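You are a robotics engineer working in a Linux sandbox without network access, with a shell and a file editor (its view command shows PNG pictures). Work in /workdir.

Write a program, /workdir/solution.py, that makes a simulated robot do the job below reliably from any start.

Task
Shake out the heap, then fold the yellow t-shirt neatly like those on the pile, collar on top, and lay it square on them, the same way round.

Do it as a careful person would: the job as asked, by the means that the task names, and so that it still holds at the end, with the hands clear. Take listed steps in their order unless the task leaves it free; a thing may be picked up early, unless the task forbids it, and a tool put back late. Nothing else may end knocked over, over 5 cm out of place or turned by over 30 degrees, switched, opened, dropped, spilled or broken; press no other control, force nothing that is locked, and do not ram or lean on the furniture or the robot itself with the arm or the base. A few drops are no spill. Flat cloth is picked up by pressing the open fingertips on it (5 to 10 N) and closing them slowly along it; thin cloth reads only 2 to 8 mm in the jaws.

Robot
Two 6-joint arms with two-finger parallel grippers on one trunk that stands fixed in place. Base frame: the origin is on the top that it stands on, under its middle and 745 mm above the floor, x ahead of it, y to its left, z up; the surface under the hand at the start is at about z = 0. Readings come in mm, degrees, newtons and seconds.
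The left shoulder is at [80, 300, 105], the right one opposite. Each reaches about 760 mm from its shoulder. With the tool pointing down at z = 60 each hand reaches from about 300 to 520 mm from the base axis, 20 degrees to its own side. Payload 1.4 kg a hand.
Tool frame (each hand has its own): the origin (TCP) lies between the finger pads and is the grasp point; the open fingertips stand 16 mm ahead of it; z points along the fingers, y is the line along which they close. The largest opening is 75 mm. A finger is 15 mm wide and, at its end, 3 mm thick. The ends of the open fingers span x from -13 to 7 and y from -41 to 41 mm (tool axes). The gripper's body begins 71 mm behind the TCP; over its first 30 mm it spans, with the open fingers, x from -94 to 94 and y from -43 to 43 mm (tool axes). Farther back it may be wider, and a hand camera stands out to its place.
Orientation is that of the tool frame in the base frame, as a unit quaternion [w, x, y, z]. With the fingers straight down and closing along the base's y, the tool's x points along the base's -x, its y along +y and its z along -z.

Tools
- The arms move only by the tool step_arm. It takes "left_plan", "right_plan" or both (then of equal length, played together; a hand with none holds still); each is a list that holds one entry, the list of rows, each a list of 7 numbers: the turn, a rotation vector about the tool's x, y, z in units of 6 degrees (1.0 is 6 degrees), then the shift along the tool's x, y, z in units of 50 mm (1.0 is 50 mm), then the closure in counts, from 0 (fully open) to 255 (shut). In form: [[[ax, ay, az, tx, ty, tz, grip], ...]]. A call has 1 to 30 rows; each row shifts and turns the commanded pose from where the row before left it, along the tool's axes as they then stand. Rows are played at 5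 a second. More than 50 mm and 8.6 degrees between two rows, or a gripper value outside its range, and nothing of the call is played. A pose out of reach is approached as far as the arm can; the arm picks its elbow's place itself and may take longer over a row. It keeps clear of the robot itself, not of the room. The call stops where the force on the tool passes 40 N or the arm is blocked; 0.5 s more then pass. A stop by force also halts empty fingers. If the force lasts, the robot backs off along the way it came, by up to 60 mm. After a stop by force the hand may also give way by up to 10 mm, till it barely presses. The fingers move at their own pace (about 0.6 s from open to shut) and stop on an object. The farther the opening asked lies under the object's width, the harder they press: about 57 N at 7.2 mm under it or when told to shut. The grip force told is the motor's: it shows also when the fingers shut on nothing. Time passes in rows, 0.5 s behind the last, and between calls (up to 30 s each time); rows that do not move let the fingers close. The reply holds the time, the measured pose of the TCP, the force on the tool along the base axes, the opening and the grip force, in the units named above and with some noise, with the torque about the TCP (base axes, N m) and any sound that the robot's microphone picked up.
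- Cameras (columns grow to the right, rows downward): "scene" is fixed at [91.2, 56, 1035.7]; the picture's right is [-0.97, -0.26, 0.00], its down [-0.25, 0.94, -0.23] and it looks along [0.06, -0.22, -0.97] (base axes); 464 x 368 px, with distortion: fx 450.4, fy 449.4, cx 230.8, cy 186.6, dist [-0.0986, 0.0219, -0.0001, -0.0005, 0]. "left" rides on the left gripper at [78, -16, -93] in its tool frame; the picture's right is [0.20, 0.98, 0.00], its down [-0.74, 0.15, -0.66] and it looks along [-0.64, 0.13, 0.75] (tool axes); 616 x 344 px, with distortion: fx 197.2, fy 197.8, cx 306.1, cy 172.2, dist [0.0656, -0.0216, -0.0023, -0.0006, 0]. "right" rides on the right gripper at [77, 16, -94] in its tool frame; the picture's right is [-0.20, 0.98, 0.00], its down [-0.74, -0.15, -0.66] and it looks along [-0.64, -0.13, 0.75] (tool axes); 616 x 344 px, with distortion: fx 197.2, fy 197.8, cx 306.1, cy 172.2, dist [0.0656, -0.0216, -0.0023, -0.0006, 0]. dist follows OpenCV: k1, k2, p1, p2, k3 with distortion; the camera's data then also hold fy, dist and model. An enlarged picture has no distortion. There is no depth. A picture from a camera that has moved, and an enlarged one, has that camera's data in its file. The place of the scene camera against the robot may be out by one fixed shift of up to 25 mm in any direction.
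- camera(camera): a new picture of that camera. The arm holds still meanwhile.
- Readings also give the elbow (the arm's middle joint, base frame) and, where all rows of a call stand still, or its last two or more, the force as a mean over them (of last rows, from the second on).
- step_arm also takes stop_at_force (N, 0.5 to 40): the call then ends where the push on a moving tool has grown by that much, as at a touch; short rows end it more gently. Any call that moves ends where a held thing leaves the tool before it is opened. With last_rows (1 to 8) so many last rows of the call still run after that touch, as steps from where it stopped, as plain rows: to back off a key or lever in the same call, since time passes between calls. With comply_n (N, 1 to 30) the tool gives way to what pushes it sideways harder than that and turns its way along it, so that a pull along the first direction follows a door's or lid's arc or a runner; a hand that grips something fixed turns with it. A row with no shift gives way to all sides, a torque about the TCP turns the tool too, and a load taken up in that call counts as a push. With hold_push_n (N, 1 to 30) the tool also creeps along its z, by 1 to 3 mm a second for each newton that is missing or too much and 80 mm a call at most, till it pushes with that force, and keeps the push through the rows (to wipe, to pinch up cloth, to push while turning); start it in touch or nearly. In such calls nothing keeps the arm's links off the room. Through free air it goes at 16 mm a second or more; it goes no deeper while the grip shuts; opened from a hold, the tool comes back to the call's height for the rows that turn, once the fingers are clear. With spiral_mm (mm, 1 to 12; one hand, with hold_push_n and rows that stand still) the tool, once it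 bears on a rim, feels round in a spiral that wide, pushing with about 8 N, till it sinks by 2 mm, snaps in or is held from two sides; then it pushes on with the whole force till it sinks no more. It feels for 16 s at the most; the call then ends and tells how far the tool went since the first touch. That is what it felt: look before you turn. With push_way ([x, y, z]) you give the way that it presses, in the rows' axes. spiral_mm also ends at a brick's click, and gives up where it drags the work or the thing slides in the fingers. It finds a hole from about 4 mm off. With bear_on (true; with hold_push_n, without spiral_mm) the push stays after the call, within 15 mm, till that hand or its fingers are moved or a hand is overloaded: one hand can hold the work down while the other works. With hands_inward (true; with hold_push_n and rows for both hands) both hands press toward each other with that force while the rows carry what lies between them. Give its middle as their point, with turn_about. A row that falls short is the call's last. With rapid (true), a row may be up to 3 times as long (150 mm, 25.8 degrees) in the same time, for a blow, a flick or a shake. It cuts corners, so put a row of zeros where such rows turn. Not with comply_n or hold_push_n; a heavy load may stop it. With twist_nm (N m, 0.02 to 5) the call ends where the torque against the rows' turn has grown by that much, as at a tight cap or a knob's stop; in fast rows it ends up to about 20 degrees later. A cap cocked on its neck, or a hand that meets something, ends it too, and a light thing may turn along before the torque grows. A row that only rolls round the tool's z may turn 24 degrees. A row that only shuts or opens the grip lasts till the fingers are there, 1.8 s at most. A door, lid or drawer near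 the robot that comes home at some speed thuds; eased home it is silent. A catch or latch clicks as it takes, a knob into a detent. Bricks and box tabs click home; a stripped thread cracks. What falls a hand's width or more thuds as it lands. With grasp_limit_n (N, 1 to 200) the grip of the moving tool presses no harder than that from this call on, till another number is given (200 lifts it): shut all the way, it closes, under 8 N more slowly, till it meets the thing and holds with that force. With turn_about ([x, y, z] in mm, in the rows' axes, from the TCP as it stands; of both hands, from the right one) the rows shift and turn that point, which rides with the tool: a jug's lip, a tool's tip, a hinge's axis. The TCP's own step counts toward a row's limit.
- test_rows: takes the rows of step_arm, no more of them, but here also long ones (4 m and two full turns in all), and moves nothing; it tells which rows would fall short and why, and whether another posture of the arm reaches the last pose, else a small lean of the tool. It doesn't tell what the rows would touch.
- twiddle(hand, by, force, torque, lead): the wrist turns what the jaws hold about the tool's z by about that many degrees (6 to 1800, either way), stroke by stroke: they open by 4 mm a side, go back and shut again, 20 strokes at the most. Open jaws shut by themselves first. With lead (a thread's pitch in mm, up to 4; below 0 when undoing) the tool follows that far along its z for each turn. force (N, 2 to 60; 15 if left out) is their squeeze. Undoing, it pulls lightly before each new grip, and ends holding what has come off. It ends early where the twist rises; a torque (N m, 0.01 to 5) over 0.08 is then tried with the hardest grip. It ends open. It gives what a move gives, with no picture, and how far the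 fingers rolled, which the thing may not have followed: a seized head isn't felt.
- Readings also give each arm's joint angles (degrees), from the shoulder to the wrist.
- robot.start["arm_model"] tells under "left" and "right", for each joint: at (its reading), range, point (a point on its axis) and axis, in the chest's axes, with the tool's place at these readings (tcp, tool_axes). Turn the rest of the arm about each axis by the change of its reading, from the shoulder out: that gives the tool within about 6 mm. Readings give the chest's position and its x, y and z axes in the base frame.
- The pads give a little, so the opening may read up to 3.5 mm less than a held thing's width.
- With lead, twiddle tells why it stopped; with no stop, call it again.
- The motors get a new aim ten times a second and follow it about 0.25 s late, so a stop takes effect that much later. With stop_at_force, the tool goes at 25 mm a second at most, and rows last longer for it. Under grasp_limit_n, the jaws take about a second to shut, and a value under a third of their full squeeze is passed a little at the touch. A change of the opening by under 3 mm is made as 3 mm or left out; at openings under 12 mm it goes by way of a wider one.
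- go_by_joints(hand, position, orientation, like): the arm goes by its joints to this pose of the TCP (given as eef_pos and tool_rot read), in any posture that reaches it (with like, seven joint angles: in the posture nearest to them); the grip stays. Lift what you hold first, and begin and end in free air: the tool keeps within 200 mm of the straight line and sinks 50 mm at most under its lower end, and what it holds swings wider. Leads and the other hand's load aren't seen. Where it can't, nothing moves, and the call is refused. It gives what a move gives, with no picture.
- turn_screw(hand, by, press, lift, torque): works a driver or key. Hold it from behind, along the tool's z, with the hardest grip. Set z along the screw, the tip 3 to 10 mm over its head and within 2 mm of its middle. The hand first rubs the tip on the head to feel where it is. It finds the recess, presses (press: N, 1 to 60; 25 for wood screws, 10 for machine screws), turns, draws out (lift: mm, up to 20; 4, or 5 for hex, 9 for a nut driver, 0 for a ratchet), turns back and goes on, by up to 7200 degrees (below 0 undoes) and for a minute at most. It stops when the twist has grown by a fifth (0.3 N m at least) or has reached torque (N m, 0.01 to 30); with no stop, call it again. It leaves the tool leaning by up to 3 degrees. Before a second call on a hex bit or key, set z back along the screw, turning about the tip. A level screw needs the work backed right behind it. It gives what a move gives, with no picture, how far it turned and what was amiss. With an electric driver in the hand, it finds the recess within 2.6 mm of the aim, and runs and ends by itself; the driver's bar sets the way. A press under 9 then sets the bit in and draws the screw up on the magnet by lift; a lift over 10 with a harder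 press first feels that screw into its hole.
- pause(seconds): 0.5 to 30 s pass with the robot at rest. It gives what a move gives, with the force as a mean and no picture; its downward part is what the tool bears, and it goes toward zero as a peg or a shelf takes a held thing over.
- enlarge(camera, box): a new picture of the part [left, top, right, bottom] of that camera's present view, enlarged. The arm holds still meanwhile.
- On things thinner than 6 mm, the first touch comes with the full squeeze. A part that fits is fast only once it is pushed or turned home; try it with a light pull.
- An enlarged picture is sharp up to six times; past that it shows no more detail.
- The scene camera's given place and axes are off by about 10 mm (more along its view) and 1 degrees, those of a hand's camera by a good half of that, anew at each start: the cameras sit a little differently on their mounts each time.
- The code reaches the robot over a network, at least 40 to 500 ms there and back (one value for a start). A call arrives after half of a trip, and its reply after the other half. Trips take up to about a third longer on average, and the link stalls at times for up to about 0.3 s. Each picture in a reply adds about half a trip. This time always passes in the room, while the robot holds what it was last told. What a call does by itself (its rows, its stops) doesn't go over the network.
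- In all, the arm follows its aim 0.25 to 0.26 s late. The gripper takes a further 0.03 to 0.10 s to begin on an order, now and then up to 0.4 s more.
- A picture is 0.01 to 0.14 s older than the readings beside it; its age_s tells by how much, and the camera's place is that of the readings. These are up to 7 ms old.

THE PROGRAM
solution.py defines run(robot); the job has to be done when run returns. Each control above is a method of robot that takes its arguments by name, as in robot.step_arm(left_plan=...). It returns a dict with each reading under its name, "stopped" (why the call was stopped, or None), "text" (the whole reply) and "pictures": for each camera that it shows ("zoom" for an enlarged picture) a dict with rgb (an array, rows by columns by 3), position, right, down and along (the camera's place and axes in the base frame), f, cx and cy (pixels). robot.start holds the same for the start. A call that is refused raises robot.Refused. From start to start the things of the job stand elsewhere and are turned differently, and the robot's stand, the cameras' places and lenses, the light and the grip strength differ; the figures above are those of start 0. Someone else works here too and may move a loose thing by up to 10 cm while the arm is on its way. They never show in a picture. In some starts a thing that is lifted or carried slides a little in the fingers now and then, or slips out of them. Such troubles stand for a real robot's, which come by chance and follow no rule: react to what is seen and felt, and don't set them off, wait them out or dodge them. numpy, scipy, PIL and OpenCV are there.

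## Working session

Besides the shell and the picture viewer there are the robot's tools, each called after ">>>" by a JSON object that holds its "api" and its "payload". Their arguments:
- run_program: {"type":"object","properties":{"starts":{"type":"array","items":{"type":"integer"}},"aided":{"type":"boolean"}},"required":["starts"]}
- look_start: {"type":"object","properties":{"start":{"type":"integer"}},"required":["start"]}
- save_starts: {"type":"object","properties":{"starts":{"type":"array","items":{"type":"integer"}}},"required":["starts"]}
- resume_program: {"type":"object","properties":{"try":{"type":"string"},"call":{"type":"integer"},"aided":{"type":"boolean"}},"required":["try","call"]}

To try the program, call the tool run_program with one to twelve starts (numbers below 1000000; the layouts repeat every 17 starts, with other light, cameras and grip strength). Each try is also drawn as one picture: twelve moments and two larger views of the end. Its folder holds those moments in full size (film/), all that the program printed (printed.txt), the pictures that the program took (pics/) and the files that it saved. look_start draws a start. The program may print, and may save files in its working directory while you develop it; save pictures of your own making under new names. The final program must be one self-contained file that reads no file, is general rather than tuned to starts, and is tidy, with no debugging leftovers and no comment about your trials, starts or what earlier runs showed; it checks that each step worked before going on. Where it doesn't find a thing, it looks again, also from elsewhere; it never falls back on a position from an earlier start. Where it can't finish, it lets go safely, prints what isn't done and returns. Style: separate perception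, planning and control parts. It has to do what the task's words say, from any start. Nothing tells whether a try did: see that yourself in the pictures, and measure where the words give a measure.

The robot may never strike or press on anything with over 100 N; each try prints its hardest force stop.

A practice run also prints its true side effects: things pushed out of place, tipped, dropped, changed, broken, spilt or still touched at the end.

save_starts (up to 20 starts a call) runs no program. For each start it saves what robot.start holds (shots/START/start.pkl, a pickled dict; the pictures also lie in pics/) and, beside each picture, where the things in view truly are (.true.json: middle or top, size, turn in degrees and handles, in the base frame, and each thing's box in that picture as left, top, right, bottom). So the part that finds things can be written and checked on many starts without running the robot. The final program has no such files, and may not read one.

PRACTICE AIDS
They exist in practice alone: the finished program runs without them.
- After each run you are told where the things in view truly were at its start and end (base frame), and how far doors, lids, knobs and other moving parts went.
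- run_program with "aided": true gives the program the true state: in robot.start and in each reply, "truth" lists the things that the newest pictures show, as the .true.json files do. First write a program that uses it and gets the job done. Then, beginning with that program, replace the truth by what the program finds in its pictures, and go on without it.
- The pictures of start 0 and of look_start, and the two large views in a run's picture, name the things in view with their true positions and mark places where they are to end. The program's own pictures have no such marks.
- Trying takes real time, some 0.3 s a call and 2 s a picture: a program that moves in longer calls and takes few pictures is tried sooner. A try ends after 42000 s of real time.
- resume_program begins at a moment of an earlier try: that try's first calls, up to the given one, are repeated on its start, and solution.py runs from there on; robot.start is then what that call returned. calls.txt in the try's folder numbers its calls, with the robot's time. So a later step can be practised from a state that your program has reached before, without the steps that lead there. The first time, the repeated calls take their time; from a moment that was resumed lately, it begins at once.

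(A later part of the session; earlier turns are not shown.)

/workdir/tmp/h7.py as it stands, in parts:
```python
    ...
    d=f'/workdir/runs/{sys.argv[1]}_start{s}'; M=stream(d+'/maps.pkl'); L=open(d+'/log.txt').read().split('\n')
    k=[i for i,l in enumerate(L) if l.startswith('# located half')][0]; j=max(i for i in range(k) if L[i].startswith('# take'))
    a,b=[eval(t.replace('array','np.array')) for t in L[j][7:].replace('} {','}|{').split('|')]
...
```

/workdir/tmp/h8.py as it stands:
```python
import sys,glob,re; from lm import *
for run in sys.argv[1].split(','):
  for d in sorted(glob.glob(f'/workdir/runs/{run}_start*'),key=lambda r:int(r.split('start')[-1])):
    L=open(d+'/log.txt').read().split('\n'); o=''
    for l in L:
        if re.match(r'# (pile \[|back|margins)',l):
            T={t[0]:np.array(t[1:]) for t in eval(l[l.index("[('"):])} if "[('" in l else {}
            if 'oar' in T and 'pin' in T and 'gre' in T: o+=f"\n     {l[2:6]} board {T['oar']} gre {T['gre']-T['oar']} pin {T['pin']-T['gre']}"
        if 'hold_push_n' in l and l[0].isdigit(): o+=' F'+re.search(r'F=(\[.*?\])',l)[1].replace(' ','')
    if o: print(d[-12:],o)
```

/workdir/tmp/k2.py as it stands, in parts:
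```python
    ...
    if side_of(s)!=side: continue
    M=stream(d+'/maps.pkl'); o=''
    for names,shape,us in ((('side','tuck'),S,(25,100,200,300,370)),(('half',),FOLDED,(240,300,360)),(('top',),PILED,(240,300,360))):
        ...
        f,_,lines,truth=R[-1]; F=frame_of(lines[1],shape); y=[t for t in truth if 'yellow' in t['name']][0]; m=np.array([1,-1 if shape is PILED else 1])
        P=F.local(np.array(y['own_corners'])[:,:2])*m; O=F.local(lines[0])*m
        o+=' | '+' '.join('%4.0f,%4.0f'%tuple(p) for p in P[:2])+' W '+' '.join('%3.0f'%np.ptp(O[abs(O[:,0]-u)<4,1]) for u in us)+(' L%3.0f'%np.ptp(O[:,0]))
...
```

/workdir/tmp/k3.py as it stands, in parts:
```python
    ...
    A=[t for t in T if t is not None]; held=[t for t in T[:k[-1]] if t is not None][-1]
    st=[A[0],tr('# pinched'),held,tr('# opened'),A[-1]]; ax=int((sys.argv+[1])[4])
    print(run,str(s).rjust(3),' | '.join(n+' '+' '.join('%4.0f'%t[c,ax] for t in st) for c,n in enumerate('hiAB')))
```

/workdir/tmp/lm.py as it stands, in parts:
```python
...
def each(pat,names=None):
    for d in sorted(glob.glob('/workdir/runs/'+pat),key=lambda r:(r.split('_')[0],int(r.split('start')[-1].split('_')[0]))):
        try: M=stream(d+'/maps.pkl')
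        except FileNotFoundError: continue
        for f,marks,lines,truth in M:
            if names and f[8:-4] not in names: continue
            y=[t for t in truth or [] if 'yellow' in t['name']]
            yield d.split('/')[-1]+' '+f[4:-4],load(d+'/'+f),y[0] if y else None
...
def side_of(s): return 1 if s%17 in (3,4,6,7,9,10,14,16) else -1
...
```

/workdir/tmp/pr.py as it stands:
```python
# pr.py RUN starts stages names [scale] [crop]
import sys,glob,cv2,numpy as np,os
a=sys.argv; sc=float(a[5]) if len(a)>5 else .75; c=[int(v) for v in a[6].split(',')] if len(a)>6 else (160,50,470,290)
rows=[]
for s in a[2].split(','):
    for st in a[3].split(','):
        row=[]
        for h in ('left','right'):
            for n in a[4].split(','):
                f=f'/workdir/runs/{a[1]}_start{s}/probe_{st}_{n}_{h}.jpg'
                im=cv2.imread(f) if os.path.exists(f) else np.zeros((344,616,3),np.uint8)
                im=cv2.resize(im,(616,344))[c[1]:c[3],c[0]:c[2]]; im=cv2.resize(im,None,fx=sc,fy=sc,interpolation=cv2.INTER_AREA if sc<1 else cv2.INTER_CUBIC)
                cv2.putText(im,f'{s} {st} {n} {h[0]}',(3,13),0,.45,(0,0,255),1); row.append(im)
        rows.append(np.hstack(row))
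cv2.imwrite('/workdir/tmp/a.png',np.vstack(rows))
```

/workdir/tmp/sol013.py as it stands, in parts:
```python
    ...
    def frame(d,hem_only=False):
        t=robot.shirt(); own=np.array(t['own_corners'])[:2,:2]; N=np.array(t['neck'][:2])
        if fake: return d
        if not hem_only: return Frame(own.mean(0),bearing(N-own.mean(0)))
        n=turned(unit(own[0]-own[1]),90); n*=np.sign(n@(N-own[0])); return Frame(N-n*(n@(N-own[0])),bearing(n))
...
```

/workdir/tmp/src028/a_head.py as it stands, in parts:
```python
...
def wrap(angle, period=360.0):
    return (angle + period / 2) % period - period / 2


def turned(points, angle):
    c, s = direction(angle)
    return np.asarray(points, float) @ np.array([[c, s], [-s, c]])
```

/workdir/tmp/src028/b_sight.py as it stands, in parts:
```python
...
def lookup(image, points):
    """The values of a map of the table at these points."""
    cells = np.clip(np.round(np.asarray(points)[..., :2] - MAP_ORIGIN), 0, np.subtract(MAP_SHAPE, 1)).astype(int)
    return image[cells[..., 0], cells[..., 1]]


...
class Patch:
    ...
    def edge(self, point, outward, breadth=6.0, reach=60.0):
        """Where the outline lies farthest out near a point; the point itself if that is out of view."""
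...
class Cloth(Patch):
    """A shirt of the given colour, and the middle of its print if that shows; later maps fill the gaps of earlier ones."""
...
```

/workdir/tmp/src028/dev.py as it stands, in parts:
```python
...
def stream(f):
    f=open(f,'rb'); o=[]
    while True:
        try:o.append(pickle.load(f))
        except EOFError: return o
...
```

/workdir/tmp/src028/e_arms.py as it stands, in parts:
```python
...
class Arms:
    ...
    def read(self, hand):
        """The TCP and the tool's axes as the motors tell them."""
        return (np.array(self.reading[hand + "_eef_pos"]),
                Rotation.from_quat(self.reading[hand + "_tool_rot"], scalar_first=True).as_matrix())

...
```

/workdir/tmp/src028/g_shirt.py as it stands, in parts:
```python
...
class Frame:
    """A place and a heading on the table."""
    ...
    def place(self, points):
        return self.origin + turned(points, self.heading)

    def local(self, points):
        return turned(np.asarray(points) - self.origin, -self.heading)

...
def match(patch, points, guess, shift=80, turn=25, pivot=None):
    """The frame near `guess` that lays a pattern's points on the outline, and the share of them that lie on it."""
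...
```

```bash
cd /workdir/tmp; cat > k4.py <<'E'
import sys; from lm import *
def seam(rgb,cloth,frame):
    g=ndimage.gaussian_filter(rgb[...,1].astype(np.float32),0.8)
    E=np.array([cloth.edge(frame.place([0,v]),frame.way([-1,0]),3.,25.) for v in range(-130,131,10)])
    P=E[:,None]+np.arange(2,32)[:,None]*frame.way([1,0])
    a=np.mean([ndimage.map_coordinates(g,np.moveaxis(P+d*frame.way([0,1])-MAP_ORIGIN,-1,0),order=1) for d in range(-4,5,2)],0)
    dip=(np.minimum(a[:,:-8],a[:,8:])-a[:,4:-4])/np.maximum(a[:,4:-4],1)
    m=np.median(ndimage.maximum_filter1d(dip,3,axis=1),0); return 100*m.max(),m.argmax()+6
for name,t,y in each(sys.argv[1],('cuff','hem')):
    if y is None: continue
    try: c=Cloth([t])
    except Setback: continue
    h,i=np.array(y['own_corners'])[:2,:2]; o=[]
    for a in range(0,360,90):
        F,fit=match(c,SKIRT,Frame(c.centre,a,SKIRT.mean(0)),180,45)
        if fit>.62 and lookup(c.inside,F.place(SKIRT.mean(0)))>40:
            ok=np.linalg.norm(F.origin-(h+i)/2)<45 and np.linalg.norm(h-i)>240; s=seam(t.rgb,c,F)
            o.append(f"{'OK ' if ok else 'no '}{F.heading:4.0f} fit {fit:.2f} seam {s[0]:4.1f}@{s[1]}")
    print(name.replace('_start',' ').ljust(20),' | '.join(o),flush=True)
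E
timeout 560 python k4.py '028*' | awk '!s[$1 $2 substr($0,22,14)]++'
```

```text
028 103 064_cuff     no    3 fit 0.79 seam  0.3@26 | OK -179 fit 0.96 seam 13.2@15
028 103 124_hem      OK   -7 fit 1.00 seam 12.3@20 | no   84 fit 0.64 seam  0.2@22 | no  -95 fit 0.63 seam  0.1@23
028 105 059_cuff     no    0 fit 0.78 seam  1.0@19 | no   95 fit 0.62 seam  0.1@22 | OK -175 fit 0.95 seam 15.3@15
028 105 118_hem      OK    4 fit 1.00 seam 12.9@21 | no   94 fit 0.64 seam -0.0@25 | no  -86 fit 0.65 seam  0.1@18
028 106 060_cuff     no   72 fit 0.81 seam  0.4@15 | no  161 fit 0.63 seam  9.3@14 | no  -94 fit 0.65 seam  0.7@20
028 106 101_cuff     no   71 fit 0.79 seam  0.5@15 | no  160 fit 0.62 seam 12.5@14 | no  -95 fit 0.66 seam  0.5@19
028 106 117_hem      no    1 fit 0.86 seam  1.1@14 | OK   87 fit 0.83 seam 14.5@14 | no  177 fit 0.72 seam  0.7@25 | no  -83 fit 0.77 seam  0.9@24
028 106 169_hem      no   14 fit 0.94 seam  0.5@24 | OK  103 fit 0.83 seam 14.9@14 | no -169 fit 0.91 seam  0.4@19 | no  -74 fit 0.91 seam  0.1@17
028 106 187_hem      no    6 fit 0.99 seam  0.3@12 | OK   96 fit 0.74 seam 14.8@14 | no -176 fit 0.86 seam  0.3@11 | no  -82 fit 0.87 seam  0.2@22
028 106 205_hem      no    9 fit 0.96 seam  0.7@10 | OK   98 fit 0.69 seam 15.4@14 | no -175 fit 0.86 seam -0.0@19 | no  -83 fit 0.73 seam  0.3@24
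028 106 223_hem      no   10 fit 0.82 seam  0.9@12 | OK  100 fit 0.71 seam 15.0@14 | no -177 fit 0.71 seam  0.5@16 | no  -85 fit 0.67 seam  0.3@26
028 106 245_cuff     no    2 fit 0.76 seam  1.3@12 | OK   91 fit 0.81 seam 14.9@14 | no  175 fit 0.66 seam  0.1@25 | no  -95 fit 0.76 seam  0.6@25
028 106 262_hem      OK    1 fit 0.99 seam 16.3@15 | no   90 fit 0.64 seam  0.6@18 | no  -88 fit 0.65 seam  2.4@16
028 108 056_cuff     no    1 fit 0.77 seam -0.1@26 | OK -177 fit 0.88 seam 15.8@15
028 108 099_cuff     no    2 fit 0.77 seam  0.2@26 | OK -176 fit 0.88 seam 15.8@14
028 108 116_hem      OK    4 fit 1.00 seam  5.7@25 | no   91 fit 0.63 seam -0.5@23 | no  -84 fit 0.63 seam  1.6@16
028 109 057_cuff     no    7 fit 0.83 seam  0.3@17 | no  101 fit 0.62 seam -0.1@26 | OK -170 fit 0.97 seam 14.7@15
028 109 119_hem      OK    5 fit 0.93 seam 14.0@15 | no   95 fit 0.72 seam -0.0@23 | no  -85 fit 0.65 seam  0.4@18
028 109 154_hem      OK    5 fit 1.00 seam 13.9@15 | no   96 fit 0.71 seam  0.1@26 | no  -85 fit 0.64 seam  0.3@22
028 111 068_cuff     no    1 fit 0.77 seam  1.0@24 | OK -176 fit 0.93 seam 15.6@15
028 111 130_hem      OK    1 fit 0.99 seam 13.3@14 | no   90 fit 0.65 seam  0.1@20 | no  -89 fit 0.64 seam -0.1@20
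028 112 061_cuff     no   -0 fit 0.82 seam  0.5@14 | OK -176 fit 0.96 seam 14.6@14
028 112 107_cuff     no    0 fit 0.78 seam  0.1@15 | no   95 fit 0.62 seam -0.0@25 | OK -176 fit 0.97 seam 15.9@14
028 112 128_hem      OK   11 fit 0.99 seam 15.2@18 | no  100 fit 0.65 seam -0.6@21 | no  -80 fit 0.64 seam  0.6@16
028 112 166_hem      OK   11 fit 1.00 seam 15.2@18 | no  100 fit 0.65 seam -0.6@19 | no  -80 fit 0.64 seam  0.5@15
028 114 070_cuff     no    1 fit 0.77 seam  0.3@23 | no   86 fit 0.75 seam  0.5@19 | OK  177 fit 0.99 seam 11.7@16 | no  -93 fit 0.83 seam -0.2@20
028 114 131_hem      OK    2 fit 1.00 seam 13.1@17 | no   91 fit 0.65 seam  1.1@20 | no  -87 fit 0.64 seam -0.1@26
028 114 166_hem      OK    1 fit 1.00 seam 12.7@17 | no   91 fit 0.65 seam  0.8@20 | no  -87 fit 0.64 seam -0.1@26
028 115 058_cuff     no   -2 fit 0.80 seam  0.2@25 | OK  176 fit 0.99 seam 14.5@15
028 115 101_cuff     no   -1 fit 0.80 seam  0.4@17 | OK  176 fit 0.99 seam 14.6@15
028 115 118_hem      OK   -6 fit 1.00 seam 15.3@17 | no   85 fit 0.65 seam  0.6@22 | no  -94 fit 0.64 seam  0.1@22
028 116 059_cuff     no    2 fit 0.78 seam  1.2@23 | OK -175 fit 0.92 seam 16.1@14
028 116 122_hem      OK    5 fit 0.98 seam 14.9@14 | no   95 fit 0.63 seam -0.2@26 | no  -85 fit 0.64 seam  0.5@18
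028 116 160_hem      OK    4 fit 0.99 seam 14.4@14 | no   95 fit 0.63 seam -0.0@26 | no  -86 fit 0.64 seam  0.6@18
028 117 065_cuff     no    1 fit 0.79 seam  0.2@22 | OK  178 fit 0.96 seam 11.3@15
028 117 108_cuff     no    2 fit 0.79 seam  0.2@21 | OK  179 fit 0.96 seam 11.4@15
028 117 125_hem      OK    0 fit 1.00 seam 14.9@7 | no   90 fit 0.65 seam  0.0@21 | no  -87 fit 0.71 seam -0.1@26
028 118 066_cuff     no   -2 fit 0.79 seam  1.4@21 | OK -180 fit 0.94 seam 15.9@16
028 118 131_hem      OK    9 fit 1.00 seam 13.8@17 | no   97 fit 0.65 seam  0.1@25 | no  -81 fit 0.64 seam  1.3@17
```

```bash
cd /workdir/tmp; python h8.py 026,027,028 | cut -c1-200 | grep -vE 'back board' | paste - - - - 2>/dev/null | head -0; python - <<'E'
import glob,re,numpy as np
for run in ('026','027','028'):
  for d in sorted(glob.glob(f'/workdir/runs/{run}_start*'),key=lambda r:int(r.split('start')[-1])):
    o=''; prev=None
    for l in open(d+'/log.txt'):
        if 'hold_push_n' in l and l[0].isdigit(): F=eval(re.search(r'F=(\[.*?\])',l)[1]); o+=f" {np.hypot(*F[:2]):.0f}/{F[2]}"
        if re.match(r'# (pile \[|back|margins)',l) and "[('" in l:
            T={t[0]:np.array(t[1:3]) for t in eval(l[l.index("[('"):])}
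            if all(k in T for k in ('oar','pin')):
                r=T['pin']-T['oar']
                if prev is not None: o+=f" [{l[2:6]} slip {np.linalg.norm(r-prev):.0f}]"
                prev=r
    if o: print(run,d.split('start')[-1].rjust(3),'L' if int(d.split('start')[-1])%17 in (3,4,6,7,9,10,14,16) else 'R',o)
E
```

```text
026   0 R  9/26 8/24 9/26 9/26 2/21 [pile slip 1] [marg slip 0] 10/24 9/20 8/18 2/21 [back slip 1]
026   2 R  8/20 8/21 9/22 4/21 [pile slip 2] [marg slip 1] 9/24 9/22 8/20 1/22 [back slip 2]
026   3 L  9/27 8/19 10/22 2/23 [pile slip 4] [marg slip 0] 11/24 12/31 11/33 2/23 [back slip 1]
026   4 L  9/24 9/24 10/24 1/22 [pile slip 1] [marg slip 0] 8/23 12/34 13/32 3/25 [back slip 1]
026   5 R  8/19 9/20 2/21 [pile slip 1] [marg slip 0] 8/22 9/20 4/23 [back slip 1]
026   6 L  9/24 9/25 8/20 1/23 [pile slip 2] [marg slip 0] 8/24 9/24 9/24 9/23 3/23 [back slip 1]
026   7 L  8/22 7/20 9/21 3/21 [pile slip 1] [marg slip 0] 8/26 8/25 10/24 10/25 3/25 [back slip 1] 3/24 5/23 8/22 2/25 [back slip 1] 2/24 8/22 9/22 2/24 [back slip 0]
026   8 R  10/25 7/24 9/27 9/26 1/24 [pile slip 6] [marg slip 0] 7/15 6/19 8/21 0/23 [back slip 3]
026   9 L  8/24 9/23 1/24 [pile slip 2] [marg slip 0] 9/24 11/32 12/31 3/23 [back slip 2] 5/24 7/24 8/22 2/23 [back slip 1] 5/24 8/24 8/23 3/22 [back slip 1]
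026  11 R  8/24 9/23 8/22 1/18 [pile slip 2] [marg slip 1] 8/20 9/27 8/19 1/22 [back slip 1]
026  14 L  8/26 9/24 11/26 9/23 3/20 [pile slip 9] [marg slip 0] 9/24 10/28 10/28 1/24 [back slip 1] 8/26 10/25 2/21 [back slip 0]
027   7 L  9/24 8/21 4/20 [pile slip 1] [marg slip 0] 9/24 8/24 10/27 11/26 2/25 [back slip 0]
027   9 L  8/26 9/24 10/25 9/23 2/22 [pile slip 4] [marg slip 0] 8/24 10/33 13/29 3/23 [back slip 1]
027  14 L  8/24 9/22 11/25 9/25 3/20 [pile slip 11] [marg slip 0] 9/23 11/31 11/30 2/22 [back slip 1]
027  16 L  10/29 9/25 12/26 9/24 3/22 [pile slip 32] [marg slip 0] 9/21 8/24 9/25 3/24 [back slip 2]
027  20 L  9/27 8/22 10/22 9/22 4/21 [pile slip 3] [marg slip 1] 10/24 11/34 11/30 2/21 [back slip 1]
028 103 R  8/25 8/24 9/26 10/25 2/22 [pile slip 2] [marg slip 0] 8/18 7/19 9/20 6/21 [back slip 1]
028 105 L  9/25 7/20 10/25 9/23 2/21 [pile slip 36] [marg slip 14] 9/25 11/33 11/31 2/22 [back slip 1]
028 108 L  9/24 9/24 8/21 2/23 [pile slip 0] [marg slip 0] 9/25 8/26 8/27 10/23 1/23 [back slip 1]
028 109 L  8/24 9/20 11/25 10/21 2/21 [pile slip 1] [marg slip 0] 10/28 8/25 10/26 11/26 2/25 [back slip 1]
028 111 L  9/26 8/22 1/24 [pile slip 2] [marg slip 1] 9/23 11/31 12/32 2/23 [back slip 1]
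028 112 L  10/29 9/24 11/26 9/20 0/24 [pile slip 1] [marg slip 0] 9/21 10/27 7/28 3/23 [back slip 1]
028 114 R  9/24 8/21 8/24 2/20 [pile slip 1] [marg slip 0] 9/18 8/24 9/18 3/24 [back slip 1]
028 115 R  9/26 9/20 8/21 3/22 [pile slip 7] [marg slip 0] 7/15 8/15 8/18 7/18 8/27 [back slip 1] 8/12 7/15 6/17 9/26 [back slip 2]
028 116 L  9/25 8/22 11/24 1/22 [pile slip 29] [marg slip 0] 9/21 11/31 11/28 2/23 [back slip 1]
028 117 R  9/23 8/24 2/17 [pile slip 17] [marg slip 0] 7/21 10/24 9/21 1/23 [back slip 3]
028 118 L  9/26 8/22 11/24 2/22 [pile slip 16] [marg slip 0] 9/19 8/23 10/26 1/24 [back slip 1]
```

```bash
cd /workdir/tmp; cat > k5.py <<'E'
import sys,re; from lm import *
num=lambda s:np.array(re.findall(r'-?\d+\.?\d*',s),float)
for side in (-1,1):
 for run in sys.argv[1].split(','):
  for d in sorted(glob.glob(f'/workdir/runs/{run}_start*'),key=lambda r:int(r.split('start')[-1])):
    s=int(d.split('start')[-1])
    if side_of(s)!=side: continue
    L=open(d+'/log.txt').read().split('\n'); m=[k for k,l in enumerate(L) if l.startswith('# margins')]
    if not m: continue
    L=L[:m[0]+1]; loc=[l for l in L if l.startswith('# located half')][-1]; a=num(loc); F=Frame(a[:2],a[2])
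    o={}
    for l in L:
        if l.startswith('# pinched'): w=l.split(); o[w[2]]=(num(l[l.index('['):])[:2]@F.way([1,0]),float(w[8]),float(w[6]))
    M=[m for m in stream(d+'/maps.pkl') if m[0][8:-4] in('half','top')]; y0=[t for t in [m for m in M if 'half' in m[0]][-1][3] if 'yellow' in t['name']][0]
    T={t['name'][7:10]:t for t in M[-1][3]}; y,p=T['t-s'],T['pin']; P=Frame(np.array(p['centre'][:2]),p['yaw']+90)
    C=P.local(np.array(y['corners'])[:,:2]); C=C[np.argsort(np.arctan2(C[:,1],C[:,0]))]; mid=(C[0,1]+C[3,1])/2
    pl=num([l for l in L if l.startswith('# pile [')][-1]); 
    n0=-F.local(y0['neck'][:2])[1]; n1=P.local(y['neck'][:2])[1]; hm0=-F.local(np.array(y0['own_corners'])[:2,:2])[:,1].mean(); hm1=P.local(np.array(y['own_corners'])[:2,:2])[:,1].mean()
    print(run,str(s).rjust(3),'depth l %5.1f r %5.1f  diff %5.1f gaps %4.1f %4.1f | neck before %4.0f after %4.0f fold mid %4.0f skew %4.0f | hem skew %4.0f | pile heading err %4.1f'%(o['left'][0],o['right'][0],o['left'][0]-o['right'][0],o['left'][1],o['right'][1],n0,n1,mid,n1-n0-mid,hm1-hm0-mid,wrap(pl[2]-P.heading)))
E
python k5.py 026,027,028
```

```text
026   0 depth l   9.4 r   3.7  diff   5.7 gaps  4.9  7.5 | neck before  -12 after   -7 fold mid    1 skew    4 | hem skew   -3 | pile heading err  0.1
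026   2 depth l   5.4 r   4.3  diff   1.1 gaps  4.0  6.1 | neck before  -15 after   18 fold mid    6 skew   27 | hem skew   11 | pile heading err -0.9
026   5 depth l   0.6 r   5.1  diff  -4.5 gaps  6.4  6.6 | neck before    2 after   10 fold mid    2 skew    6 | hem skew   -4 | pile heading err -0.4
026   8 depth l   7.4 r   5.2  diff   2.2 gaps  7.6  7.0 | neck before   -7 after   -2 fold mid   -6 skew   11 | hem skew   23 | pile heading err -0.2
026  11 depth l   5.0 r   5.1  diff  -0.1 gaps  3.9  6.9 | neck before    4 after   14 fold mid    3 skew    6 | hem skew    2 | pile heading err  0.2
028 103 depth l   7.2 r   6.8  diff   0.4 gaps  6.2  6.2 | neck before  -11 after   -5 fold mid   -5 skew   12 | hem skew   18 | pile heading err  0.6
028 114 depth l   7.2 r  11.0  diff  -3.8 gaps  6.6  6.6 | neck before    1 after   10 fold mid    8 skew    1 | hem skew  -22 | pile heading err  0.1
028 115 depth l  10.4 r   7.7  diff   2.7 gaps  4.8  6.1 | neck before    6 after   -6 fold mid    6 skew  -18 | hem skew  -49 | pile heading err  2.0
028 117 depth l   6.8 r   7.1  diff  -0.3 gaps  5.8  6.1 | neck before   -5 after  -12 fold mid    3 skew  -10 | hem skew  -18 | pile heading err  0.5
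026   3 depth l   0.8 r   4.4  diff  -3.7 gaps  7.0  8.6 | neck before   -7 after  -11 fold mid    4 skew   -8 | hem skew   -6 | pile heading err  0.0
026   4 depth l  -2.7 r   0.0  diff  -2.7 gaps  7.7  7.6 | neck before  -13 after  -21 fold mid   -7 skew   -1 | hem skew    9 | pile heading err -1.2
026   6 depth l   3.0 r   5.8  diff  -2.8 gaps  6.7  7.0 | neck before   14 after   -2 fold mid   -5 skew  -11 | hem skew    5 | pile heading err  2.7
026   7 depth l   7.1 r  -0.5  diff   7.6 gaps  6.9  6.2 | neck before  -19 after   -5 fold mid  -18 skew   32 | hem skew   41 | pile heading err  2.0
026   9 depth l   7.3 r   3.4  diff   3.9 gaps  7.5  7.5 | neck before  -21 after   12 fold mid   -2 skew   34 | hem skew   13 | pile heading err -0.7
026  14 depth l  -0.1 r   6.6  diff  -6.7 gaps  6.6  7.0 | neck before  -12 after  -37 fold mid   -7 skew  -18 | hem skew   13 | pile heading err  0.2
027   7 depth l   9.3 r   3.7  diff   5.6 gaps  6.9  6.4 | neck before   -8 after    5 fold mid    7 skew    6 | hem skew    2 | pile heading err  0.6
027   9 depth l   7.6 r  -5.8  diff  13.5 gaps  6.6  8.4 | neck before  -12 after   -1 fold mid   13 skew   -2 | hem skew   16 | pile heading err -0.9
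027  14 depth l   1.5 r   4.5  diff  -3.0 gaps  4.7  7.0 | neck before  -15 after  -24 fold mid   -1 skew   -8 | hem skew    1 | pile heading err -0.3
027  16 depth l   8.3 r  -2.2  diff  10.4 gaps  7.2  6.9 | neck before   14 after   32 fold mid   -1 skew   19 | hem skew   -5 | pile heading err  0.8
027  20 depth l   9.7 r   3.6  diff   6.0 gaps  6.8  7.0 | neck before  -11 after    6 fold mid    3 skew   13 | hem skew    3 | pile heading err  0.1
028 105 depth l   2.7 r   7.5  diff  -4.8 gaps  6.8  7.6 | neck before   -1 after    2 fold mid   20 skew  -16 | hem skew   30 | pile heading err  0.4
028 108 depth l  -0.3 r  -7.5  diff   7.2 gaps  7.0  6.6 | neck before    7 after   11 fold mid   -0 skew    5 | hem skew  -16 | pile heading err  1.8
028 109 depth l   4.9 r  -1.0  diff   5.8 gaps  6.4  4.8 | neck before   -7 after  -10 fold mid    6 skew   -9 | hem skew    9 | pile heading err  2.1
028 111 depth l   8.9 r   0.2  diff   8.7 gaps  7.0  7.0 | neck before   -3 after   13 fold mid   -2 skew   18 | hem skew   39 | pile heading err -0.7
028 112 depth l   4.4 r  -0.1  diff   4.6 gaps  6.0  7.2 | neck before  -25 after  -37 fold mid   -4 skew   -8 | hem skew   17 | pile heading err  1.7
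028 116 depth l   7.8 r   1.2  diff   6.6 gaps  4.1  7.6 | neck before  -15 after  -45 fold mid   -6 skew  -25 | hem skew   23 | pile heading err  0.1
028 118 depth l   2.6 r  -3.3  diff   5.9 gaps  6.5  4.6 | neck before   -2 after   -3 fold mid    2 skew   -2 | hem skew   -4 | pile heading err  1.2
```

```bash
cd /workdir/tmp; cat > k6.py <<'E'
import sys,re,collections; from lm import *
num=lambda s:np.array(re.findall(r'-?\d+\.?\d*',s),float); D=collections.defaultdict(list)
for run in sys.argv[1].split(','):
  for d in sorted(glob.glob(f'/workdir/runs/{run}_start*')):
    s=int(d.split('start')[-1]); R='LR'[side_of(s)<0]
    if s==106: continue
    L=open(d+'/log.txt').read().split('\n'); o={}; F=None; n=0
    for l in L:
        if l.startswith('# pinched'): w=l.split(); o[w[2]]=(num(l[l.index('['):]),float(w[8]))
        if l.startswith('# Missed'): o={}
        if l.startswith(('# located','# margins')):
            name=l.split()[2] if 'located' in l else 'T1'
            if name=='side': n+=1; name+=str(n)
            if F and len(o)==2 and name in('side1','side2','half','T1'):
                for h in o: D[R,name,h].append([*turned(o[h][0][:2],-F.heading),o[h][1]])
            o={}
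            if 'located' in l: a=num(l); F=Frame(a[:2],a[2])
for k in sorted(D): a=np.array(D[k]); print(k,len(a),'u,v,gap mean',a.mean(0),'sd',a.std(0))
E
python k6.py 026,027,028; grep -c . ../src/c_reach.py; sed -n 1,140p ../src/c_reach.py
```

```text
('L', 'T1', 'left') 18 u,v,gap mean [4.6 8.  6.6] sd [3.7 1.9 0.9]
('L', 'T1', 'right') 18 u,v,gap mean [1.1 1.1 6.9] sd [4.1 4.4 1. ]
('L', 'half', 'left') 18 u,v,gap mean [-1.3  2.9  4. ] sd [3.  3.  0.6]
('L', 'half', 'right') 18 u,v,gap mean [-0.1  4.9  3.3] sd [6.8 4.1 0.6]
('L', 'side1', 'left') 16 u,v,gap mean [-3.1  5.1  2.6] sd [2.3 2.8 0.7]
('L', 'side1', 'right') 16 u,v,gap mean [-5.3 10.4  2.7] sd [2.5 4.  0.4]
('R', 'T1', 'left') 9 u,v,gap mean [ 6.6 -7.9  5.6] sd [2.7 2.2 1.2]
('R', 'T1', 'right') 9 u,v,gap mean [6.2 2.4 6.6] sd [2.1 0.9 0.5]
('R', 'half', 'left') 9 u,v,gap mean [ 2.5 -6.7  3.5] sd [2.8 3.4 0.4]
('R', 'half', 'right') 9 u,v,gap mean [4.4 6.5 3.6] sd [5.8 4.6 0.7]
('R', 'side1', 'left') 8 u,v,gap mean [ -1.1 -12.7   2.5] sd [1.7 5.5 0.4]
('R', 'side1', 'right') 8 u,v,gap mean [ 5.9 -4.8  2.3] sd [3.8 2.  0.5]
('R', 'side2', 'left') 9 u,v,gap mean [-5.2 -1.7  2.9] sd [3.7 6.  1.5]
('R', 'side2', 'right') 9 u,v,gap mean [10.2  9.7  2.8] sd [1.6 6.5 0.5]
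290
from g_shirt import *
# =============================================================================
# Planning: the arms' reach and paths
# =============================================================================
# A pose is (x, y, z, spin, lean_x, lean_y): the tool points down, is spun about the
# vertical, and is then leant so that the fingers point towards (lean_x, lean_y).

UPPER_ARM, FOREARM, FOREARM_OFFSET, WRIST_LINK = 264.0, 245.0, 60.0, 74.0
TOOL_LENGTH, TOOL_OFFSET, FINGERTIP, OPEN, EMPTY_GAP = 166.3, 44.0, 16.0, 75.0, 0.4
SHOULDER_HEIGHT, SHOULDER_OFFSET = 105.0, 20.0
JOINT_LIMITS = np.array([[-140.0, -60.0, 0.0, -85.5, -78.0, -115.0], [140.0, 115.0, 170.0, 85.5, 78.0, 115.0]])
UP = np.array([0.0, 0.0, 1.0, 0.0, 0.0, 0.0])
LEAN_STEP = 6.0
LEANS = np.stack(np.meshgrid(*[np.arange(-120.0, 121.0, LEAN_STEP)] * 2, indexing="ij"), -1)


def foot(hand):
    return np.array([60.0, 300.0 * SIDE[hand]])


def pose(xy, z, spin, tilt=0.0):
    """A pose whose fingers close along a level line, tilted about that line."""
    return np.array([xy[0], xy[1], z, spin, *(tilt * direction(spin))])


def tool_axes(poses):
    poses = np.asarray(poses, float)
    flat = poses.reshape(-1, 6)
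    spin = np.radians(flat[:, 3])
    down = np.zeros((len(flat), 3, 3))
    down[:, 0, 0], down[:, 1, 0] = -np.cos(spin), -np.sin(spin)
    down[:, 0, 1], down[:, 1, 1] = -np.sin(spin), np.cos(spin)
    down[:, 2, 2] = -1.0
    lean = Rotation.from_rotvec(np.c_[flat[:, 5], -flat[:, 4], np.zeros(len(flat))], degrees=True)
    return (lean.as_matrix() @ down).reshape(poses.shape[:-1] + (3, 3))


def on_tips(poses):
    """The poses moved back so that the fingertips, not the TCP, are at their points."""
    poses = np.array(poses, float)
    axes = tool_axes(poses)
    poses[..., :3] -= FINGERTIP * axes[..., 2]
    poses[..., 2] += 5.5 * abs(axes[..., 2, 0])
    return poses


def tips_of(poses):
    return poses[..., :3] + FINGERTIP * tool_axes(poses)[..., 2]


def stroked(poses, shift, cant):
    """The poses with their fingertips shifted along the line of closing, and canted farther that way."""
    line, poses = direction(poses[..., 3] + 90).T, poses.copy()
    poses[..., :2] += (shift - FINGERTIP * np.radians(cant)) * line
    poses[..., 4:] += cant * line
    return poses


def obliquity(skew):
    """How much longer a stroke has to be that is turned by that angle."""
    return 1 / np.maximum(abs(np.cos(np.radians(skew))), 0.75)


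def pose_from_axes(position, axes, near_spin):
    lean = unit(axes[:2, 2]) * np.degrees(np.arccos(np.clip(-axes[2, 2], -1, 1)))
    down = Rotation.from_rotvec([-lean[1], lean[0], 0.0], degrees=True).as_matrix() @ axes
    return np.array([*position, near_spin + wrap(bearing(-down[:2, 0]) - near_spin), *lean])


def dot(a, b):
    return np.einsum("...i,...i", a, b)


def arm_plane(swing):
    """The level directions along and across the arm, and a function for the directions in its plane."""
    out = np.stack([np.cos(swing), np.sin(swing), np.zeros_like(swing)], -1)
    across = np.stack([-out[..., 1], out[..., 0], out[..., 2]], -1)
    return out, across, lambda angle: np.sin(angle)[..., None] * out + np.cos(angle)[..., None] * UP[:3]


def joint_angles(hand, tcp, axes):
    """Inverse kinematics: the six joint angles in radians, and the room left to full stretch and to the arm's axis."""
    x, y, z = axes[..., 0], axes[..., 1], axes[..., 2]
    rel = tcp - TOOL_OFFSET * x - TOOL_LENGTH * z - [*foot(hand), SHOULDER_HEIGHT]
    swing = np.arctan2(rel[..., 1], rel[..., 0])
    out, across, ray = arm_plane(swing)
    pitch = np.arctan2(-z[..., 2], dot(z, out))
    radius = np.hypot(rel[..., 0], rel[..., 1])
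    r, h = radius - SHOULDER_OFFSET - WRIST_LINK * np.cos(pitch), rel[..., 2] + WRIST_LINK * np.sin(pitch)
    span, fore = np.hypot(r, h), np.hypot(FOREARM, FOREARM_OFFSET)
    bend = np.arccos(np.clip((span**2 - UPPER_ARM**2 - fore**2) / (2 * UPPER_ARM * fore), -1, 1))
    shoulder = np.arctan2(r, h) - np.arctan2(fore * np.sin(bend), UPPER_ARM + fore * np.cos(bend))
    elbow = bend + np.arctan2(FOREARM_OFFSET, FOREARM)
    back = ray(pitch)
    angles = [swing, shoulder, elbow, pitch - shoulder - elbow + np.pi / 2, np.arcsin(np.clip(dot(z, across), -1, 1)),
              np.arctan2(dot(y, back), -dot(x, back))]
    return np.stack(angles, -1), np.minimum((UPPER_ARM + fore - 5 - span) / 2, (radius - 70) / 4)


def linkage(hand, angles):
    """Forward kinematics: the TCP, the tool's axes, and the centres of balls that cover the arm."""
    swing, shoulder, elbow, nod, yaw, roll = np.moveaxis(angles, -1, 0)
    out, across, ray = arm_plane(swing)
    base = np.array([*foot(hand), SHOULDER_HEIGHT])
    joint = base + SHOULDER_OFFSET * out + UPPER_ARM * ray(shoulder)
    along, ahead, back = ray(shoulder + elbow), ray(shoulder + elbow + nod), ray(shoulder + elbow + nod - np.pi / 2)
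    bar = joint + FOREARM_OFFSET * ray(shoulder + elbow - np.pi / 2)
    wrist = bar + FOREARM * along + WRIST_LINK * ahead
    yaw, roll = yaw[..., None], roll[..., None]
    z, aside = np.cos(yaw) * ahead + np.sin(yaw) * across, np.cos(yaw) * across - np.sin(yaw) * ahead
    x, y = np.sin(roll) * aside - np.cos(roll) * back, np.cos(roll) * aside + np.sin(roll) * back
    tcp = wrist + TOOL_OFFSET * x + TOOL_LENGTH * z
    balls = [joint, bar + 54 * along, bar + 140 * along, bar + FOREARM * along, wrist + 65 * back, wrist,
             tcp - TOOL_OFFSET * x - 100 * z, tcp + 78 * x - 16 * SIDE[hand] * y - 93 * z, tcp - 20 * x - 45 * z,
             (base + joint) / 2]
    return tcp, np.stack([x, y, z], -1), np.stack(balls, -2)


def offset_tool(hand, tcp, axes, offsets):
    """Where the tool is when each joint is turned on by its offset."""
    angles = joint_angles(hand, tcp, axes)[0]
    moved, turned_axes, _ = linkage(hand, angles + offsets)
    return tcp + moved - linkage(hand, angles)[0], turned_axes


BALL_RADII = np.array([57.0, 50.0, 42.0, 48.0, 44.0, 40.0, 58.0, 30.0, 38.0, 48.0])
ARM_GAP = 22.0
HAND_BALLS, HAND_RADII, CAMERA_BALL = slice(6, 9), np.array([60.0, 30.0, 55.0]), 7


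def resample(path, ticks):
    return np.stack([np.interp(ticks, np.arange(len(path)), column) for column in path.T], 1)


class Cell:
    """The space that the arms keep to: off the wall ahead, the mast, and the wall and shelf at the sides."""
    FRONT, BACK, FLANK = 630.0, -170.0, 425.0
    EAVES, HEADROOM = 188.0, np.array([400.0, 388.0, 378.0, 372.0, 362.0, 362.0, 345.0, 380.0, 365.0, 400.0])

    def __init__(self):
```

```bash
cd /workdir/tmp; python - <<'E'
import glob,re
for run in ('025','026','027','028'):
  for d in sorted(glob.glob(f'/workdir/runs/{run}_start*'),key=lambda r:int(r.split('start')[-1])):
    L=open(d+'/log.txt').read().split('\n'); k=[i for i,l in enumerate(L) if l.startswith('# goal')]
    if not k: continue
    o=''
    for l in L[k[-1]:]:
        w=l.split()
        if l.startswith('# pinched'): o+=f" {w[2][0]}:lag{w[6]},g{w[8]}"
        if l.startswith('# opened'): o+=' ->'+' '.join(w[3:])
        if l.startswith('# Missed'): o+=' MISSED'
    print(run,d.split('start')[-1].rjust(3),'L' if int(d.split('start')[-1])%17 in (3,4,6,7,9,10,14,16) else 'R',o)
E
python pr.py 028 116,109,115,114,112,105 5 pinched,held 0.5
```

```text
025   0 R  l:lag38.6,g0.0 r:lag-5.5,g7.2 l:lag-2.1,g4.9 ->[4.1, 6.1]
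025   3 L  r:lag0.6,g7.4 l:lag-0.3,g7.4 ->[6.2, 6.6]
025   4 L  r:lag10.3,g6.6 l:lag-6.8,g7.3 ->[5.3, 6.9]
025   6 L  r:lag0.8,g7.2 l:lag-4.4,g8.1 ->[6.4, 7.2]
025   7 L  r:lag-12.0,g8.3 l:lag-6.4,g9.0 ->[7.6, 8.3]
025   9 L  r:lag-3.2,g6.9 l:lag-1.1,g6.6 ->[6.0, 6.0]
025  14 L  r:lag-7.2,g8.2 l:lag-1.7,g7.4 ->[7.4, 6.6]
025  15 R  l:lag-0.3,g9.0 r:lag-8.8,g8.6 ->[8.2, 7.8]
026   0 R  l:lag-8.4,g4.9 r:lag-3.9,g7.5 l:lag-7.5,g4.9 ->[4.3, 7.0]
026   2 R  l:lag0.6,g1.6 r:lag-4.7,g6.1 l:lag-1.0,g4.0 ->[3.4, 5.0]
026   3 L  r:lag-1.3,g8.6 l:lag-3.1,g7.0 ->[7.4, 6.2]
026   4 L  r:lag1.3,g7.6 l:lag-0.5,g7.7 ->[6.9, 7.0]
026   5 R  l:lag-3.8,g6.4 r:lag-5.4,g6.6 ->[4.5, 6.0]
026   6 L  r:lag-5.9,g7.0 l:lag-4.4,g6.7 ->[6.4, 5.5]
026   7 L  r:lag0.7,g6.2 l:lag-7.7,g6.9 ->[5.5, 6.4]
026   8 R  l:lag-10.5,g7.6 r:lag-5.5,g7.0 ->[6.8, 6.8]
026   9 L  r:lag1.4,g5.1 l:lag-7.3,g7.5 r:lag-1.0,g7.5 ->[6.3, 6.6]
026  11 R  l:lag-5.0,g5.3 r:lag-5.1,g6.9 l:lag-3.3,g3.9 ->[3.7, 6.7]
026  14 L  r:lag-4.1,g7.0 l:lag-3.4,g6.6 ->[6.6, 4.7]
027   7 L  r:lag-2.3,g6.4 l:lag-7.5,g6.9 ->[4.8, 6.7]
027   9 L  r:lag5.2,g8.4 l:lag-7.6,g6.6 ->[4.8, 6.3]
027  14 L  r:lag-0.9,g7.0 l:lag-4.5,g4.7 ->[6.2, 3.9]
027  16 L  r:lag2.1,g6.9 l:lag-6.6,g7.2 ->[5.4, 6.6]
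027  20 L  r:lag-1.0,g7.0 l:lag-8.0,g6.8 ->[6.0, 6.4]
028 103 R  l:lag-7.2,g6.2 r:lag-7.3,g6.2 ->[5.5, 6.0]
028 105 L  r:lag-4.6,g7.6 l:lag-5.2,g6.8 ->[6.5, 6.1]
028 108 L  r:lag6.1,g6.6 l:lag-2.8,g7.0 ->[4.1, 4.4]
028 109 L  r:lag-2.3,g4.8 l:lag-6.2,g6.4 ->[4.2, 5.4]
028 111 L  r:lag-2.8,g7.0 l:lag-8.9,g7.0 ->[6.7, 6.7]
028 112 L  r:lag-0.3,g7.2 l:lag-6.8,g6.0 ->[6.4, 4.8]
028 114 R  l:lag-8.0,g6.6 r:lag-11.3,g6.6 ->[6.3, 6.3]
028 115 R  l:lag-5.5,g3.7 r:lag-8.2,g6.1 l:lag-5.5,g4.8 ->[4.4, 5.4]
028 116 L  r:lag0.8,g7.6 l:lag-5.3,g4.2 l:lag-5.0,g4.1 ->[6.4, 3.4]
028 117 R  l:lag-6.8,g5.8 r:lag-7.5,g6.1 ->[5.4, 5.8]
028 118 L  r:lag6.6,g4.6 l:lag-4.8,g6.5 ->[4.1, 5.5]
```

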